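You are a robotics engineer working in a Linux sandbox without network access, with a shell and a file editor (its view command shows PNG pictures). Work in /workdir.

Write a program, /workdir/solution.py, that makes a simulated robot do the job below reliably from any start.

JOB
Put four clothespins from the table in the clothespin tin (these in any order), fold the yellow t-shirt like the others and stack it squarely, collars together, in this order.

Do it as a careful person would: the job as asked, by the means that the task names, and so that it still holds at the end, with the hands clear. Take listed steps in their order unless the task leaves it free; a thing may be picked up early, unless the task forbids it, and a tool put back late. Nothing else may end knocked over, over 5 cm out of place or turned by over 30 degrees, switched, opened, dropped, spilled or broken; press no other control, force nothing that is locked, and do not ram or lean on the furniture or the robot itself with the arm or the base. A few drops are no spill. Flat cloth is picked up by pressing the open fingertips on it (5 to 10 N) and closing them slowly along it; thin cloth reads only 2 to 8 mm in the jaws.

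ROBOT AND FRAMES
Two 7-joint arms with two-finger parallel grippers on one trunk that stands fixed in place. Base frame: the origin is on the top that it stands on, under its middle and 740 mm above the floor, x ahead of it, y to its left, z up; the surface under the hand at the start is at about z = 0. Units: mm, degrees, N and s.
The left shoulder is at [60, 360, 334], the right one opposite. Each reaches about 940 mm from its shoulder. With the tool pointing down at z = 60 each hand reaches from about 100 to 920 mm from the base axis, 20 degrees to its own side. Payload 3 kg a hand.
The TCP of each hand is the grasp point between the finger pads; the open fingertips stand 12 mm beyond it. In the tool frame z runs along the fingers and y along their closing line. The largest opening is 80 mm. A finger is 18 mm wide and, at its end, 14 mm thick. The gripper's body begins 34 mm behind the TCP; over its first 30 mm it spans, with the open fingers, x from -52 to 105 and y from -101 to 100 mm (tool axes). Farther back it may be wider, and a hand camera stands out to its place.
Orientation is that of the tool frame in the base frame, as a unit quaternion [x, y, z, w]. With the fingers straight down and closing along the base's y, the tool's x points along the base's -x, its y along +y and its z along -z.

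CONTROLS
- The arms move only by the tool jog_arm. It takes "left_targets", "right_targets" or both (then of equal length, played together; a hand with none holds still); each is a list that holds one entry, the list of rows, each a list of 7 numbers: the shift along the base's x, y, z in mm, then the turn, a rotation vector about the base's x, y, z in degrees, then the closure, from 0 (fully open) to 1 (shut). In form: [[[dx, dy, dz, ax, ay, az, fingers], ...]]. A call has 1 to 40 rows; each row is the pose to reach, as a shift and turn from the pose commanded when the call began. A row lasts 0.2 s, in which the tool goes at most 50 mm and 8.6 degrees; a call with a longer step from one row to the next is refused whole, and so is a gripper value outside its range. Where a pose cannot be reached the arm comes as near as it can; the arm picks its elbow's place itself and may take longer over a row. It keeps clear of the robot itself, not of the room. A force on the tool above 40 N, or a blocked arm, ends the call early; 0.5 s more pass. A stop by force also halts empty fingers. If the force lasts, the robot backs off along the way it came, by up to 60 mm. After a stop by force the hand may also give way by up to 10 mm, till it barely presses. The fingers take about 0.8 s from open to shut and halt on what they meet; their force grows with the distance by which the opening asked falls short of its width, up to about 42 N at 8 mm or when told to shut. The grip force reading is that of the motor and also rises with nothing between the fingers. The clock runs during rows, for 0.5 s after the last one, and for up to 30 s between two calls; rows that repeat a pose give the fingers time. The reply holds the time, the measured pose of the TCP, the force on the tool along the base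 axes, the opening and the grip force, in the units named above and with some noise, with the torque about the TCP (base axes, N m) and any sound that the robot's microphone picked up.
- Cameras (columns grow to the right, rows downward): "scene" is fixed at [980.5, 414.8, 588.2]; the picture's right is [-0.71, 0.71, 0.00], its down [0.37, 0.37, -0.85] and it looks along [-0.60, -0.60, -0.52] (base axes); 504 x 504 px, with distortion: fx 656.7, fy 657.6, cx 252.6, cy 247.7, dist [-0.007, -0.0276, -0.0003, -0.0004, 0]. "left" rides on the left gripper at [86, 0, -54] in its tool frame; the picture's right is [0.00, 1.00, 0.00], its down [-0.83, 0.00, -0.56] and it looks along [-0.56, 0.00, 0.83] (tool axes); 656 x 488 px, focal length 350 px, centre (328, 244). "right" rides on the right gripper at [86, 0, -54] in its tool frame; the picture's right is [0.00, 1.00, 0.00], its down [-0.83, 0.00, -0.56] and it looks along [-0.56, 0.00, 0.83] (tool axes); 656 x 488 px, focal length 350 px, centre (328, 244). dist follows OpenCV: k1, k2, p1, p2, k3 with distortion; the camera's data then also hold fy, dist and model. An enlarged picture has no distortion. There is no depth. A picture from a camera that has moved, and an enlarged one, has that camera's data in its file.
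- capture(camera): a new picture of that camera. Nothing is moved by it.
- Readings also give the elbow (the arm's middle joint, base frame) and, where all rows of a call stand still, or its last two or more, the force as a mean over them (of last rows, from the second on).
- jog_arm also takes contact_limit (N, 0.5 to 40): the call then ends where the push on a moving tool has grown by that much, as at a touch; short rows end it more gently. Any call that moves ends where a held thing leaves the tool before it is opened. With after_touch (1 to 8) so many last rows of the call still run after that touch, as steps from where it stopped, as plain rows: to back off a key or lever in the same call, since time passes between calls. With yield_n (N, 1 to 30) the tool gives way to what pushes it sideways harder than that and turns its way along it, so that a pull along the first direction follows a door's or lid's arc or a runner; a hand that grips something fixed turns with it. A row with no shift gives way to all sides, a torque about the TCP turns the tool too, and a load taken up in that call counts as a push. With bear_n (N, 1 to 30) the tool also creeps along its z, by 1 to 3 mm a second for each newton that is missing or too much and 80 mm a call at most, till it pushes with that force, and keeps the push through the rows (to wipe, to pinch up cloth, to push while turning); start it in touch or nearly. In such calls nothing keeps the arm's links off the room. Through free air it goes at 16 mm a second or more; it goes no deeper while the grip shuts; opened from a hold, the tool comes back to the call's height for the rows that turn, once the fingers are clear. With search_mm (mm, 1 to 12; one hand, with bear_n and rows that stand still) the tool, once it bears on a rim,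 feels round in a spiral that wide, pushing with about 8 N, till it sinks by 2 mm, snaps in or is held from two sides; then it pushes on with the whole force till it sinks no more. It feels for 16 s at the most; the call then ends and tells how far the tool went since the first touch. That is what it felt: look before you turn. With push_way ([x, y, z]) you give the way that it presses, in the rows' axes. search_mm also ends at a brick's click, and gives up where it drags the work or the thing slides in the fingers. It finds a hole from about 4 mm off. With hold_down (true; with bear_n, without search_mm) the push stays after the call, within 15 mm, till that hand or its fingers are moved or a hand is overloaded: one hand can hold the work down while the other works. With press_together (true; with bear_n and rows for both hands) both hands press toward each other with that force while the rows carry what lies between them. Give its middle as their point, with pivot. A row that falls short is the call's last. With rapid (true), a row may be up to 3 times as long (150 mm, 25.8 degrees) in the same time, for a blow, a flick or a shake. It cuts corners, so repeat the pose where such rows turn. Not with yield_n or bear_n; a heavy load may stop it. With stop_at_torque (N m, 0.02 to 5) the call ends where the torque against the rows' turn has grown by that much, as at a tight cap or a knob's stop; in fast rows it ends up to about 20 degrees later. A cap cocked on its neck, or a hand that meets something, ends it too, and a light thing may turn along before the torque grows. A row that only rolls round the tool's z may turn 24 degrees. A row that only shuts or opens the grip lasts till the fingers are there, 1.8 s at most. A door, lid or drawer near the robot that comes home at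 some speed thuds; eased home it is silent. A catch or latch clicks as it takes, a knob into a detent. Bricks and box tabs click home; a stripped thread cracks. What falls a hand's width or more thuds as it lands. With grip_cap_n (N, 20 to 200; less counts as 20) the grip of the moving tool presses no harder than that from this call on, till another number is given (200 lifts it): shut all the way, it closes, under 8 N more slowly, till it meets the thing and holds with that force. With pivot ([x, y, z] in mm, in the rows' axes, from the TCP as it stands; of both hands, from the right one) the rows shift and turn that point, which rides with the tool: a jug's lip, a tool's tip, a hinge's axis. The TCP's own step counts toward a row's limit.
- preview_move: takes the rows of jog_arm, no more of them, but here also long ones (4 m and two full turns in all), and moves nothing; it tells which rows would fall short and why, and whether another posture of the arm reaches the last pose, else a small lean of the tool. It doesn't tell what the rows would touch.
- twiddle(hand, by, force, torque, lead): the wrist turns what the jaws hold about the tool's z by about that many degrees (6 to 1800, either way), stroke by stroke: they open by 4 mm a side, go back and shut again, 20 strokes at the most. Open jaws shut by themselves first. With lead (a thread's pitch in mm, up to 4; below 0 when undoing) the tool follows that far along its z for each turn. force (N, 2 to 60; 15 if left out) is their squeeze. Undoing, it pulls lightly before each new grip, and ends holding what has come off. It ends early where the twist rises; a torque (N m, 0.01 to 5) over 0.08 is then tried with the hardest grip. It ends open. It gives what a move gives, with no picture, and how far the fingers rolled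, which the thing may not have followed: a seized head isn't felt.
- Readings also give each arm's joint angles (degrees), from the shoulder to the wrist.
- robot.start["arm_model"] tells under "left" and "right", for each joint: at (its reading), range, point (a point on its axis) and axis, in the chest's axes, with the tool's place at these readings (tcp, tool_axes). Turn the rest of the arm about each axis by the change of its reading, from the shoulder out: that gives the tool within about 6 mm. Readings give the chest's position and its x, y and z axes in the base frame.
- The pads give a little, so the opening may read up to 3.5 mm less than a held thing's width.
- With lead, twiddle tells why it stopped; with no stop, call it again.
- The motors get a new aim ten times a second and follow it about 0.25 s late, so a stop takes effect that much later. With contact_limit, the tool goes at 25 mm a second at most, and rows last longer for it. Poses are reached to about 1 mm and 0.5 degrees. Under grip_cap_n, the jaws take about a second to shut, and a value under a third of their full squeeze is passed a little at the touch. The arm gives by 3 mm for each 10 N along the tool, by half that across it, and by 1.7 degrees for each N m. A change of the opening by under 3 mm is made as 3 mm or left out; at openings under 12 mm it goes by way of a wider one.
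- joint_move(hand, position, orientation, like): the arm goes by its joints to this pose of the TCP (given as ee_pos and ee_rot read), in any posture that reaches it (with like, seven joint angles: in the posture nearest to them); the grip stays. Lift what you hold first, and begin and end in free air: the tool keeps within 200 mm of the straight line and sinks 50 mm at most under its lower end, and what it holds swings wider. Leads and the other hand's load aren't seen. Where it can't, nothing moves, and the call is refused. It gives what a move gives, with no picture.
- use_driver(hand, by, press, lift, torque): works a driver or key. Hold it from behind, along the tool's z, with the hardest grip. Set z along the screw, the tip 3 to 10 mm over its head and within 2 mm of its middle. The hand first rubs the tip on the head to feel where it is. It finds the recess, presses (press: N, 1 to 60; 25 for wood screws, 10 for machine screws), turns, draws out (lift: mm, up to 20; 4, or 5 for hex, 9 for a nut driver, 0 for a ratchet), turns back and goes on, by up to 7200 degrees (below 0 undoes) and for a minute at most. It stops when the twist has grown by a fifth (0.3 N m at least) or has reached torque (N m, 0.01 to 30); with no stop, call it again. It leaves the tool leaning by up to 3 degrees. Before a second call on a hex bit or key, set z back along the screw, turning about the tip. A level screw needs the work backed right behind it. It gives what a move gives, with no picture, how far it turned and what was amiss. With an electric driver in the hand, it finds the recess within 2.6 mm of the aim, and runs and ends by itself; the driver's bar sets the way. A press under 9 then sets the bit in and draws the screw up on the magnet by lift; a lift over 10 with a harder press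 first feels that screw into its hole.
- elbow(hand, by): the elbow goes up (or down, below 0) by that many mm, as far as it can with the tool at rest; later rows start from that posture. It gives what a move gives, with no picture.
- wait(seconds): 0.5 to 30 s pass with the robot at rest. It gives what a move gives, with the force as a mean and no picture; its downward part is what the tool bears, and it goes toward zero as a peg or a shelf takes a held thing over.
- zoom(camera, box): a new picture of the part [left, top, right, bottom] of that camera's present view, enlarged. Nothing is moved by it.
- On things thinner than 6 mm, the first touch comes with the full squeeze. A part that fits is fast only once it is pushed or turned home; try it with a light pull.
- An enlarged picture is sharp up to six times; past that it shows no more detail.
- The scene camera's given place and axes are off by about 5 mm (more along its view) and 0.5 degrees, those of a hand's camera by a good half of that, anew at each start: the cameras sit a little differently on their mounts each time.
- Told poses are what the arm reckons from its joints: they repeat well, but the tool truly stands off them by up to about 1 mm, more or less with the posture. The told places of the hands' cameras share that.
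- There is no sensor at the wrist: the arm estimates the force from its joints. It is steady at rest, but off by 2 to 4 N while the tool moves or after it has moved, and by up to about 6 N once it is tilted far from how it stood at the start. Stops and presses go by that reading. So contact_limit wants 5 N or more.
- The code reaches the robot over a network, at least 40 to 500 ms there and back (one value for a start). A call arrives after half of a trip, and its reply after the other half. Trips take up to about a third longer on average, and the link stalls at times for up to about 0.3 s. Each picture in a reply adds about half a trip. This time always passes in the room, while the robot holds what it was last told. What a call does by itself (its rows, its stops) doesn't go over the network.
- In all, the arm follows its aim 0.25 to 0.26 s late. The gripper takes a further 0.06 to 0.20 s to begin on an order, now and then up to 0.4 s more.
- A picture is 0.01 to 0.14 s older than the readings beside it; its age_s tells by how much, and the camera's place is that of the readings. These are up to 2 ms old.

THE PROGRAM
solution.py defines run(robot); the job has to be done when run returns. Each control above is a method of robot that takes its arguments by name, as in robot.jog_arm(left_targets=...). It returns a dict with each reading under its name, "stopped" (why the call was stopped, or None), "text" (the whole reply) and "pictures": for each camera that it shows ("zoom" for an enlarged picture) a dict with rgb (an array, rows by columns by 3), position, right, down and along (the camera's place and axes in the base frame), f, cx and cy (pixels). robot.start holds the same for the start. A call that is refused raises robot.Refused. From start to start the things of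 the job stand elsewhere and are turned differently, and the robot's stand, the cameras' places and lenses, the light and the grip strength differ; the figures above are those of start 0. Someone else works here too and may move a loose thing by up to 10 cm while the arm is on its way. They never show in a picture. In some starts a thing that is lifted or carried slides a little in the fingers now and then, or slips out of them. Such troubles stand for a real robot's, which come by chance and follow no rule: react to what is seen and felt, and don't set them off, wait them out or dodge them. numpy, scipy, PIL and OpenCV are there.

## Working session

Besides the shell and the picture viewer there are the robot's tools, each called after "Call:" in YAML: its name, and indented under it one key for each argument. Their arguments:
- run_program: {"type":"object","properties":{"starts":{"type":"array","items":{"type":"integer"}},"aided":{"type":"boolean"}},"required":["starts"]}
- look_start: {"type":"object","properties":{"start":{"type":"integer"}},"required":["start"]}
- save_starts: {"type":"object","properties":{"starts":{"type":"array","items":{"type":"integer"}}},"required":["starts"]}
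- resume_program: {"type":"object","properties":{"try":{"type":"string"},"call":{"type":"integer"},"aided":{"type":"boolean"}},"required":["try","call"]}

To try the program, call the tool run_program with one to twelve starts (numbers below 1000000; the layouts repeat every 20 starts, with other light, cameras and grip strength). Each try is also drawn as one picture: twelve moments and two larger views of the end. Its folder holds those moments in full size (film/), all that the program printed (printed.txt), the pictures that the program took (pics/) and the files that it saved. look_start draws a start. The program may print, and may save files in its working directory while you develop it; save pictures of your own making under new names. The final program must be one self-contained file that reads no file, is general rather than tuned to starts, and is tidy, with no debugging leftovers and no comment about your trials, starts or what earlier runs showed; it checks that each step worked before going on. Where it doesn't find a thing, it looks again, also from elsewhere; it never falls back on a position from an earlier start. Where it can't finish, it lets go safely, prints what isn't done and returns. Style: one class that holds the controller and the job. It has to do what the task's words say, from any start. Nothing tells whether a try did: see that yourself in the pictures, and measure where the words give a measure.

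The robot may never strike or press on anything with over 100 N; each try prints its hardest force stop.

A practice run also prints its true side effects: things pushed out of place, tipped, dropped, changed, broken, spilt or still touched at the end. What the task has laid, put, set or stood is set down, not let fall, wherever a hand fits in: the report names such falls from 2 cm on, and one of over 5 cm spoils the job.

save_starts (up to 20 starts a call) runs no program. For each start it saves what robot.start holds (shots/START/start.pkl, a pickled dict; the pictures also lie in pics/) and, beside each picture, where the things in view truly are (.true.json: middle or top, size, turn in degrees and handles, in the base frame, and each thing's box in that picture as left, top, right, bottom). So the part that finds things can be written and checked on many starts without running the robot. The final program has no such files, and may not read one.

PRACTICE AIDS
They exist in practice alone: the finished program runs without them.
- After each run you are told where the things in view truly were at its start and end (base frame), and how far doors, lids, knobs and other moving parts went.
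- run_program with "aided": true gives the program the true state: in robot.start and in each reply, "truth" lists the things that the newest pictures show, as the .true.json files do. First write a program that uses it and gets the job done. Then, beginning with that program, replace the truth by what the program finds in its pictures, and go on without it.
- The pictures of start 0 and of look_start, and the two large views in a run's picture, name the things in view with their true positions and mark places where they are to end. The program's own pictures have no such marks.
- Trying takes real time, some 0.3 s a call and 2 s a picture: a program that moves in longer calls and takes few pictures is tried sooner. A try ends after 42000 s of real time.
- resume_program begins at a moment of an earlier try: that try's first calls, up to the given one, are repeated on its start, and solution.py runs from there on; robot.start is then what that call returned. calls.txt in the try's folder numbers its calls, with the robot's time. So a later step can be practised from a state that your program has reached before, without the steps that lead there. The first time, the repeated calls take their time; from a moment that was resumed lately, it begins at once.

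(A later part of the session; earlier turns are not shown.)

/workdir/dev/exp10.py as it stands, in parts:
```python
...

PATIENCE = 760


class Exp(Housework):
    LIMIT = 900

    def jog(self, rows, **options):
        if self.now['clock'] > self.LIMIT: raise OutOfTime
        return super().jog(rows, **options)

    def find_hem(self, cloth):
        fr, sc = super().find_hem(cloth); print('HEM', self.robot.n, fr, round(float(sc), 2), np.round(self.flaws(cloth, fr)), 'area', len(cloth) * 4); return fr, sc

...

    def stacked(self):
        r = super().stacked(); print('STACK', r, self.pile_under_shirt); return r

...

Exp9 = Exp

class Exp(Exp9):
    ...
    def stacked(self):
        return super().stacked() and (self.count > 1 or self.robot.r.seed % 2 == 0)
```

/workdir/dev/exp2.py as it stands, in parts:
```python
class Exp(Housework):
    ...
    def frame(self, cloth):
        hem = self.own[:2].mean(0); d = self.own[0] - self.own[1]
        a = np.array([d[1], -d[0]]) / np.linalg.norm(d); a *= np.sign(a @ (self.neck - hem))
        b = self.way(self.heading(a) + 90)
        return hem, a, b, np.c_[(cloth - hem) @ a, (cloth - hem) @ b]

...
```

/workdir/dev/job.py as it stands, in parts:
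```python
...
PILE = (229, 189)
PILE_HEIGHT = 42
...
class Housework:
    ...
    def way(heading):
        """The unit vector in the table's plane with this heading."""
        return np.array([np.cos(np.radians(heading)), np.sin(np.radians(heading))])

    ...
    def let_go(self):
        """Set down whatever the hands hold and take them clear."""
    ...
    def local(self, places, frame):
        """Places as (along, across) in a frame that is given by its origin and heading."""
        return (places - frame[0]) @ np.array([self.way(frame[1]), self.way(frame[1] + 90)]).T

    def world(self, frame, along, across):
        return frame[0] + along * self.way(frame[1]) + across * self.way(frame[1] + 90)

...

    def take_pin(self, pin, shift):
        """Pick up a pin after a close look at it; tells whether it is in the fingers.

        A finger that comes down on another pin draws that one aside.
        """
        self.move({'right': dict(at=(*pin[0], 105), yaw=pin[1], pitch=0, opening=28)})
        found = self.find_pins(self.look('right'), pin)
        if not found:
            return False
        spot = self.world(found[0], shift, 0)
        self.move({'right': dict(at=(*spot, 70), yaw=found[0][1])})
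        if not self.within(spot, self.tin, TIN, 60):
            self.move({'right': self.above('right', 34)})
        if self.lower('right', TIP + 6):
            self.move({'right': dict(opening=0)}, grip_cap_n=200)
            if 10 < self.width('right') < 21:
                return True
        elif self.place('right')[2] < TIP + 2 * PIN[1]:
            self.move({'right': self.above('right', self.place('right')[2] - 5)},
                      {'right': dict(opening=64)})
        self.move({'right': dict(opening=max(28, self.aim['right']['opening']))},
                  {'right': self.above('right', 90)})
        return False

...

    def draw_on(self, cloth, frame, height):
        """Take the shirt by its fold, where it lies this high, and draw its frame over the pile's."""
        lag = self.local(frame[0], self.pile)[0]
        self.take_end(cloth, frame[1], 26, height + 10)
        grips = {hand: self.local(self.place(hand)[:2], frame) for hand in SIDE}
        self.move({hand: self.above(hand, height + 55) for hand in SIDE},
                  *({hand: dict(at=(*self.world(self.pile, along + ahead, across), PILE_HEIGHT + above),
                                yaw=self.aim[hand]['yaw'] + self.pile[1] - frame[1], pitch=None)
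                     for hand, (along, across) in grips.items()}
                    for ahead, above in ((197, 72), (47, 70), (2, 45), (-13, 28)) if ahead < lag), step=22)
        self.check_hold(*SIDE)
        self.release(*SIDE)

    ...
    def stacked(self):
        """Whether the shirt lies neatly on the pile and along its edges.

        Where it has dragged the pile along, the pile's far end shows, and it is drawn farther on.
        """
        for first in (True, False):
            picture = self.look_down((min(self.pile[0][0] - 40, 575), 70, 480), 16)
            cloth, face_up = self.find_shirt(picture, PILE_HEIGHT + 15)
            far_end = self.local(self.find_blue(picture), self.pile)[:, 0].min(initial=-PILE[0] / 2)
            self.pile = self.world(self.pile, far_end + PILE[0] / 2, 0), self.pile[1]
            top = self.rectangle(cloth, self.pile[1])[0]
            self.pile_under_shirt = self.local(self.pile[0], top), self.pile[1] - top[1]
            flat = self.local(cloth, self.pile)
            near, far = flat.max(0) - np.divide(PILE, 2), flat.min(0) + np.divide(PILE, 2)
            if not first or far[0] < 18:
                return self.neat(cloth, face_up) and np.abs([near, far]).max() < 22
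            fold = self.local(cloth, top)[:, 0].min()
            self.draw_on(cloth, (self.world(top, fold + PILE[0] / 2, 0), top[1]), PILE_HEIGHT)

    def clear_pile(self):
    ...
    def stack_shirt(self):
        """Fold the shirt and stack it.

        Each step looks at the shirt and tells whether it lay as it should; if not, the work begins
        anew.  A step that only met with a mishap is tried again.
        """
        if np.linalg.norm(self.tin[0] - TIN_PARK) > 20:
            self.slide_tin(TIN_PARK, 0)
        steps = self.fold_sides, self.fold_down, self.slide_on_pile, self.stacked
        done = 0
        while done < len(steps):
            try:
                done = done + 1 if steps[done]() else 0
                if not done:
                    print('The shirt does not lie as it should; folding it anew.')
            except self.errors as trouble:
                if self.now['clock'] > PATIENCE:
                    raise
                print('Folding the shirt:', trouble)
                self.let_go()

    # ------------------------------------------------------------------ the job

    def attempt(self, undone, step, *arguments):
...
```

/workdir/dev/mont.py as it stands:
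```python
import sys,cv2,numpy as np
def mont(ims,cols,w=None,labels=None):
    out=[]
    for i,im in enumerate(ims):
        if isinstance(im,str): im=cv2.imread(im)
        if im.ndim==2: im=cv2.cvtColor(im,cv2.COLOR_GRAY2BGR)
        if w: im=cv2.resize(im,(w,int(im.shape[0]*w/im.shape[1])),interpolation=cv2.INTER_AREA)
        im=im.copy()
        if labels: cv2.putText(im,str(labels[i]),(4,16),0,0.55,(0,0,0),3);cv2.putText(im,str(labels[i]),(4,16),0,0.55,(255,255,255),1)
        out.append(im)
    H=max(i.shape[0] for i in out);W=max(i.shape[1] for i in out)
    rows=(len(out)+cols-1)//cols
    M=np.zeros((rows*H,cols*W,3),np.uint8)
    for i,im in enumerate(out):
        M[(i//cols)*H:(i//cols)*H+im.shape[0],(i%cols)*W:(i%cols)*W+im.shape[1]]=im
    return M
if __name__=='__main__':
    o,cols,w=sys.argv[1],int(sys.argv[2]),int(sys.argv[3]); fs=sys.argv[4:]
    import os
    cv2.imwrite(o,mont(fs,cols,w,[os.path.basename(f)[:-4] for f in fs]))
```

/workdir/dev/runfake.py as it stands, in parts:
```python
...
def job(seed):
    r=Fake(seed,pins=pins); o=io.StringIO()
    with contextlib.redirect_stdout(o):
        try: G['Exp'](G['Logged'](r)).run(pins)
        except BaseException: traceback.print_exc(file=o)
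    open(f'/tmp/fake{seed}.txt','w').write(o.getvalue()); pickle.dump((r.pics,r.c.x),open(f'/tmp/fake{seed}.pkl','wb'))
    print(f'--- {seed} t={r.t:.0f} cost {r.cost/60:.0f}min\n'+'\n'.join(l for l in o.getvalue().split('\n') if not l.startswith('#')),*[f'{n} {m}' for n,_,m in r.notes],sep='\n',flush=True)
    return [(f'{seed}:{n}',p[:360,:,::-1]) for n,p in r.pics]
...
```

```bash
cd /workdir; python3 - <<'E'
s=open('dev/job.py').read()
def rep(a,b):
    global s
    assert s.count(a)==1,(s.count(a),a)
    s=s.replace(a,b)
rep("if not first or far[0] < 18:","if not first or far[0] < 17:")
rep("""        anew.  A step that only met with a mishap is tried again.
""","""        anew.  A step that only met with a mishap is tried again, but not for ever.
""")
rep("""        done = 0
        while done < len(steps):""","""        done = mishaps = 0
        while done < len(steps):""")
rep("""                print('Folding the shirt:', trouble)
                self.let_go()
""","""                print('Folding the shirt:', trouble)
                mishaps += 1
                done = done if mishaps % 3 else 0
                self.let_go()
""")
open('dev/job.py','w').write(s)
E
cat dev/runfake.py; grep -n "pile" dev/fake.py | head -40
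```

```text
import sys,io,contextlib,traceback,pickle;sys.path.insert(0,'/workdir/dev')
import cv2; cv2.setNumThreads(1)
from fake import *
from mont import mont
from multiprocessing import Pool
src=''.join(open(f'/workdir/dev/{f}.py').read() for f in ('job','tail',sys.argv[1]))
open('/tmp/fakesol.py','w').write(src); G={}; exec(compile(src,'/tmp/fakesol.py','exec'),G)
pins=len(sys.argv)>3
def job(seed):
    r=Fake(seed,pins=pins); o=io.StringIO()
    with contextlib.redirect_stdout(o):
        try: G['Exp'](G['Logged'](r)).run(pins)
        except BaseException: traceback.print_exc(file=o)
    open(f'/tmp/fake{seed}.txt','w').write(o.getvalue()); pickle.dump((r.pics,r.c.x),open(f'/tmp/fake{seed}.pkl','wb'))
    print(f'--- {seed} t={r.t:.0f} cost {r.cost/60:.0f}min\n'+'\n'.join(l for l in o.getvalue().split('\n') if not l.startswith('#')),*[f'{n} {m}' for n,_,m in r.notes],sep='\n',flush=True)
    return [(f'{seed}:{n}',p[:360,:,::-1]) for n,p in r.pics]
with Pool(2) as p: R=sum(p.map(job,eval(sys.argv[2]),1),[])
cv2.imwrite('/tmp/a.png',mont([p for n,p in R],6,320,[n for n,p in R]))
20:        s.pins=get('clothespin',None) if pins else []; s.tin=get('clothespin tin',[np.array([400.,-170]),90,0])[0]; s.pile=get('folded blue t-shirt',[np.array([rs.uniform(485,575),rs.uniform(460,580)]),rs.uniform(62,120),0])[0]; s.pile[1]+=90
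63:            c.boxes([((340,185),0,(780,1190),0),(s.pile[0],s.pile[1],(229,189),42),(s.tin[0],s.tin[1],(150,85),50)])
73:            if p[2]<25 and s.w[h]>70 and (abs(s.local(s.pile,p))<(126,106)).all():
74:                o=s.pile; old=[o[0].copy(),o[1]]; d=-way(s.yaw(h)); o[1]+=(s.yaw(h)-y0+180)%360-180; l=s.local(o,p); j=int(abs(d@way(o[1]))<.7)
92:                    if q[2]<42 and s.w[h]<70 and (abs(s.local(s.pile,q))<(117,97)).all(): s.note(f'pile {h} {q.round()}')
105:            def low(h): return 12+42*(abs(s.local(s.pile,s.p[h]))<(115,95)).all()+1.0*(np.linalg.norm(s.c.x[:,:2]-s.p[h][:2],axis=1)<12).sum()/2
135:        o=s.pile; ms+=[boxmesh(o[0]-6,o[1],(215,189),0,21,(70,110,70),(-7,0)),boxmesh(o[0],o[1],(215,189),21,42,(80,120,165),(-7,0)),*[boxmesh(o[0],o[1],(14,14),21,42,(80,120,165),(107,k)) for k in (54,-54)],boxmesh(o[0],o[1],(6,80),42,43,(55,85,120),(70,0))]
```

```bash
cd /workdir; cp dev/exp10.py dev/exp15.py; python3 - <<'E'
s=open('/workdir/dev/exp15.py').read()
a=s.rindex("    def stacked(self):")
s=s[:a]+'''    def draw_on(self, cloth, frame, height):
        r = self.robot.r
        if not height and r.seed % 2: r.pile[0] = r.pile[0] - 35 * self.way(r.pile[1])
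        print('DRAW', frame[0], height)
        super().draw_on(cloth, frame, height)
        fl = self.local(r.c.x[:, :2], (r.pile[0], r.pile[1])); print('TRUE', fl.max(0) - np.divide(PILE, 2), fl.min(0) + np.divide(PILE, 2))
'''
open('/workdir/dev/exp15.py','w').write(s)
E
export OMP_NUM_THREADS=1; rm -f /tmp/a.png; timeout 550 python3 dev/runfake.py exp15 "[1,2,3,5]"
```

```text
--- 2 t=124 cost 16min
SHIRT 3 t 4.6 up True rect [309.   4.] 182 [215. 181.] 0.93
NEAT True
PILE 5 [525. 510.] 171
PILE 12 [583.  11.] 182
SHIRT 15 t 46.3 up True rect [309.   4.] 182 [215. 181.] 0.93
NEAT True
DRAW [309.   4.] 0
TRUE [-15.  -0.] [-5.  3.]
SHIRT 22 t 66.3 up True rect [593.  10.] 182 [215. 185.] 0.92
NEAT True
STACK True (array([10., -1.]), np.float64(-0.7493669986724854))
SHIRT 24 t 67.6 up True rect [593.  10.] 182 [214. 185.] 0.93
PILE 24 [583.  11.] 182
SHIRT 33 t 97.4 up True rect [555. 242.] 193 [215. 184.] 0.92
PILE 33 [545. 241.] 192
SHIRT 40 t 121.2 up True rect [538. 507.] 172 [215. 184.] 0.92
PILE 40 [529. 510.] 172
END 123.9

--- 1 t=147 cost 19min
SHIRT 3 t 4.6 up True rect [311.   2.] 182 [212. 185.] 0.94
NEAT True
PILE 5 [513. 476.] 157
PILE 12 [586.  13.] 182
SHIRT 15 t 49.3 up True rect [311.   2.] 182 [212. 185.] 0.94
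NEAT True
DRAW [311.   2.] 0
TRUE [16. -4.] [31.  1.]
SHIRT 22 t 69.3 up True rect [597.  14.] 182 [214. 185.] 0.91
DRAW [589.  14.] 42
TRUE [-21.  -2.] [-14.   4.]
SHIRT 29 t 86.9 up True rect [637.  16.] 185 [216. 184.] 0.93
NEAT True
STACK True (array([14.,  1.]), np.float64(-3.273259401321411))
SHIRT 31 t 88.2 up True rect [637.  16.] 185 [217. 184.] 0.93
PILE 31 [623.  14.] 182
SHIRT 40 t 119.8 up True rect [552. 254.] 207 [216. 185.] 0.92
PILE 40 [540. 247.] 204
SHIRT 47 t 144.2 up True rect [533. 469.] 161 [216. 187.] 0.92
PILE 47 [520. 473.] 158
END 146.9

8 slack left -6 [506. 299.  19.] {'j6': -27, 'j7': -165, 'd': 386}
43 slack left -8 [476. 360.  19.] {'j6': -28, 'j7': -191, 'd': 361}
44 slack left -8 [462. 355.  19.] {'j6': -28, 'j7': -188, 'd': 349}
--- 5 t=148 cost 20min
SHIRT 3 t 4.6 up True rect [307.  -7.] 178 [214. 178.] 0.95
NEAT True
PILE 5 [489. 493.] 209
PILE 12 [574. -19.] 178
SHIRT 15 t 52.1 up True rect [307.  -7.] 178 [214. 178.] 0.95
NEAT True
DRAW [307.  -7.] 0
TRUE [16. -5.] [33.  3.]
SHIRT 22 t 72.1 up True rect [584. -17.] 178 [212. 178.] 0.93
DRAW [575. -17.] 42
TRUE [-25.  -4.] [-15.   6.]
SHIRT 29 t 89.9 up True rect [628. -20.] 179 [216. 178.] 0.94
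NEAT True
STACK True (array([16.,  0.]), np.float64(-0.6522979736328125))
SHIRT 31 t 91.2 up True rect [629. -20.] 179 [217. 178.] 0.94
PILE 31 [613. -20.] 178
SHIRT 40 t 122.2 up True rect [601. 238.] 192 [217. 177.] 0.93
PILE 40 [586. 234.] 192
SHIRT 47 t 145.0 up True rect [500. 499.] 210 [217. 179.] 0.93
PILE 47 [487. 491.] 209
END 147.7

--- 3 t=354 cost 49min
SHIRT 3 t 4.6 up True rect [310.   4.] 183 [211. 180.] 0.94
NEAT True
PILE 5 [532. 568.] 204
PILE 12 [576.  16.] 182
SHIRT 15 t 52.3 up True rect [310.   4.] 183 [211. 180.] 0.94
NEAT True
DRAW [310.   4.] 0
TRUE [18. -2.] [34.  3.]
SHIRT 22 t 72.3 up True rect [584.  15.] 182 [209. 183.] 0.93
DRAW [574.  14.] 42
TRUE [-26.  -2.] [-17.   2.]
SHIRT 29 t 89.9 up True rect [631.  18.] 184 [215. 182.] 0.93
NEAT True
STACK False (array([17., -1.]), np.float64(-1.237354040145874))
The shirt does not lie as it should; folding it anew.
SHIRT 32 t 95.3 up True rect [623.  16.] 180 [202. 188.] 0.93
SHIRT 39 t 115.3 up True rect [352.   7.] 193 [201. 164.] 0.89
PILE 41 [612.  17.] 182
PILE 50 [602. 238.] 184
PILE 57 [528. 566.] 204
SHIRT 60 t 181.4 up True rect [309.  -1.] 180 [210. 182.] 0.95
NEAT True
PILE 62 [528. 566.] 204
PILE 69 [575.  -2.] 180
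SHIRT 72 t 228.3 up True rect [309.  -1.] 180 [210. 182.] 0.95
NEAT True
DRAW [309.  -1.] 0
TRUE [19. -1.] [32.  4.]
SHIRT 79 t 248.3 up True rect [584.  -2.] 180 [212. 180.] 0.94
DRAW [576.  -2.] 42
TRUE [-23.  -1.] [-14.   5.]
SHIRT 86 t 265.9 up True rect [627.  -2.] 180 [214. 180.] 0.95
NEAT True
STACK False (array([16.,  0.]), np.float64(0.0))
The shirt does not lie as it should; folding it anew.
SHIRT 89 t 271.3 up True rect [621.  -4.] 180 [206. 184.] 0.96
SHIRT 96 t 291.3 up True rect [325.  13.] 180 [190. 166.] 0.86
PILE 98 [610.  -2.] 180
PILE 107 [604. 238.] 184
PILE 114 [528. 566.] 204
OUT OF TIME
```

View /tmp/a.png

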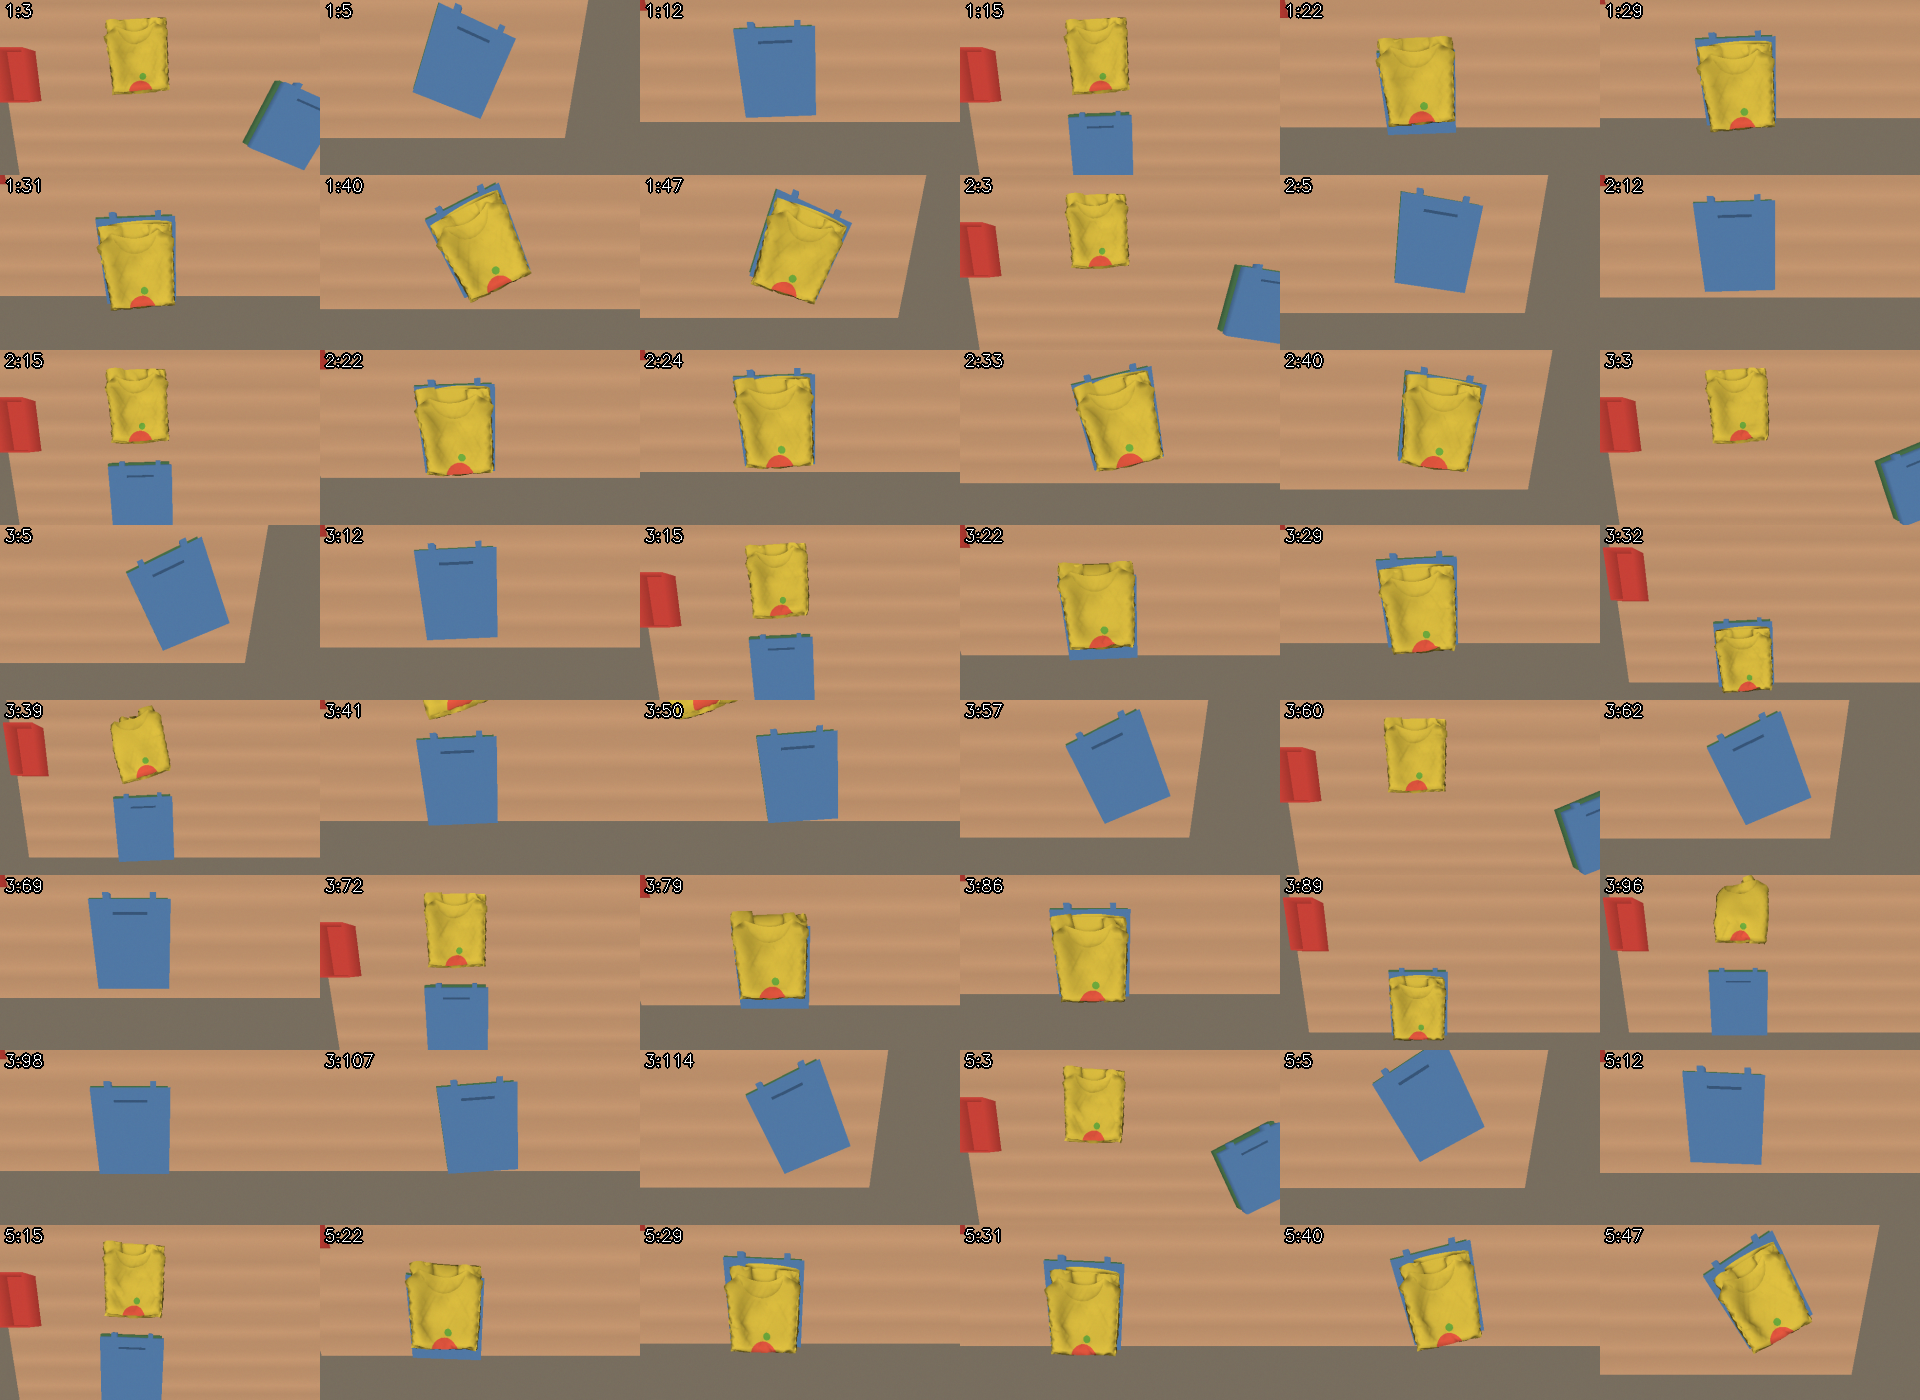

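```bash
cd /workdir; python3 - <<'E'
s=open('dev/job.py').read()
a="""            fold = self.local(cloth, top)[:, 0].min()
            self.draw_on(cloth, (self.world(top, fold + PILE[0] / 2, 0), top[1]), PILE_HEIGHT)
"""
b="""            middle = self.world(top, self.local(cloth, top)[:, 0].min() + PILE[0] / 2 - 7, 0)
            self.draw_on(cloth, (middle, top[1]), PILE_HEIGHT)
"""
assert a in s
open('dev/job.py','w').write(s.replace(a,b))
E
export OMP_NUM_THREADS=1; rm -f /tmp/a.png; timeout 250 python3 dev/runfake.py exp15 "[1,3]" | grep -E '^(---|TRUE|STACK|END|OUT|Tr|.*rror)'; timeout 300 python3 dev/runfake.py exp13 "[0,8]" pins | tail -n 30
```

```text
--- 1 t=147 cost 20min
TRUE [16. -4.] [31.  1.]
TRUE [-14.  -3.] [-7.  3.]
STACK True (array([7., 2.]), np.float64(-3.7734482288360596))
END 147.1
--- 3 t=154 cost 20min
TRUE [18. -2.] [34.  3.]
TRUE [-19.  -3.] [-10.   2.]
STACK True (array([10.,  0.]), np.float64(-1.122302532196045))
END 153.7
--- 8 t=113 cost 13min
PIN 8 [ 650. -222.] -5 0.0 True
PIN 19 [576. -94.] -17 0.0 True
PIN 30 [ 622. -160.] 3 0.0 True
PIN 54 [ 520. -226.] 91 0.0 True
END 112.5

18 tin right [470. -88.  52.]
19 tin right [470. -88.  52.]
55 slack right -4 [ 358. -337.  125.] {'j6': 21, 'j7': 4, 'd': 211}
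62 slack right -4 [ 358. -386.  125.] {'j6': 21, 'j7': -5, 'd': 211}
--- 0 t=111 cost 13min
PIN 8 [ 654. -132.] 15 0.0 True
PIN 19 [ 638. -238.] -5 28.0 True
PIN 30 [ 636. -194.] 3 0.0 True
PIN 54 [ 468. -126.] 99 0.0 True
END 110.9

55 slack right -4 [ 358. -337.  125.] {'j6': 21, 'j7': 4, 'd': 211}
62 slack right -4 [ 358. -386.  125.] {'j6': 21, 'j7': -5, 'd': 211}
```

```bash
cd /workdir; export OMP_NUM_THREADS=1; rm -f /tmp/a.png; timeout 560 python3 dev/runfake.py exp14 "[2,3]" | cut -c1-200 | tail -n 70
```

```text
--- 2 t=166 cost 47min
SHIRT 3 t 4.8 up True rect [481. 136.] 202 [208. 203.] 0.71
HEM 3 (array([390., 197.]), np.float64(-61.0)) -0.14 [ 264.  207. 1159.] area 29944
SHIRT 9 t 24.3 up False rect [565.  73.] 180 [242. 238.] 0.76
SHIRT 14 t 39.9 up True rect [570. -10.] 192 [206. 378.] 0.8
SHIRT 19 t 55.5 up True rect [559.  27.] 176 [188. 338.] 0.78
SHIRT 24 t 71.1 up True rect [552. -55.] 198 [168. 328.] 0.85
Spreading the shirt: the ends of the shirt were not found
SHIRT 33 t 88.2 up True rect [562. -82.] 197 [168. 422.] 0.82
HEM 33 (array([ 674., -180.]), np.float64(144.0)) 0.12 [142. 131. 145.] area 58440
SHIRT 38 t 103.2 up False rect [576. 141.] 180 [192. 102.] 0.8
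SHIRT 43 t 118.6 up True rect [554. -48.] 190 [192. 314.] 0.85
SHIRT 48 t 134.2 up True rect [579.  52.] 189 [236. 315.] 0.84
SHIRT 53 t 149.8 up True rect [584. -42.] 200 [269. 315.] 0.72
Spreading the shirt: the ends of the shirt were not found
Not done: folding and stacking the shirt (the shirt could not be spread out).
END 166.0

--- 3 t=191 cost 50min
SHIRT 3 t 4.8 up True rect [489. 147.] 167 [213. 198.] 0.79
HEM 3 (array([405.,  88.]), np.float64(66.0)) -0.11 [ 240.  148. 1178.] area 33496
SHIRT 9 t 24.3 up False rect [550.  86.] 180 [208. 212.] 0.57
SHIRT 14 t 39.7 up True rect [589. -16.] 180 [186. 352.] 0.81
SHIRT 19 t 55.3 up True rect [550.  38.] 198 [180. 350.] 0.81
SHIRT 28 t 76.9 up True rect [583.   8.] 181 [230. 463.] 0.64
SHIRT 37 t 100.9 up True rect [617. -81.] 146 [240. 452.] 0.61
HEM 37 (array([729., -19.]), np.float64(-178.0)) 0.47 [193. 115. 105.] area 66612
SHIRT 42 t 116.5 up False rect [554.  30.] 169 [155. 351.] 0.72
SHIRT 47 t 132.1 up False rect [597. -11.] 180 [142. 362.] 0.82
SHIRT 52 t 147.9 up False rect [556.  15.] 174 [150. 363.] 0.76
SHIRT 61 t 169.7 up True rect [600.   9.] 174 [235. 461.] 0.64
Not done: folding and stacking the shirt (the shirt could not be spread out).
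END 190.9
```

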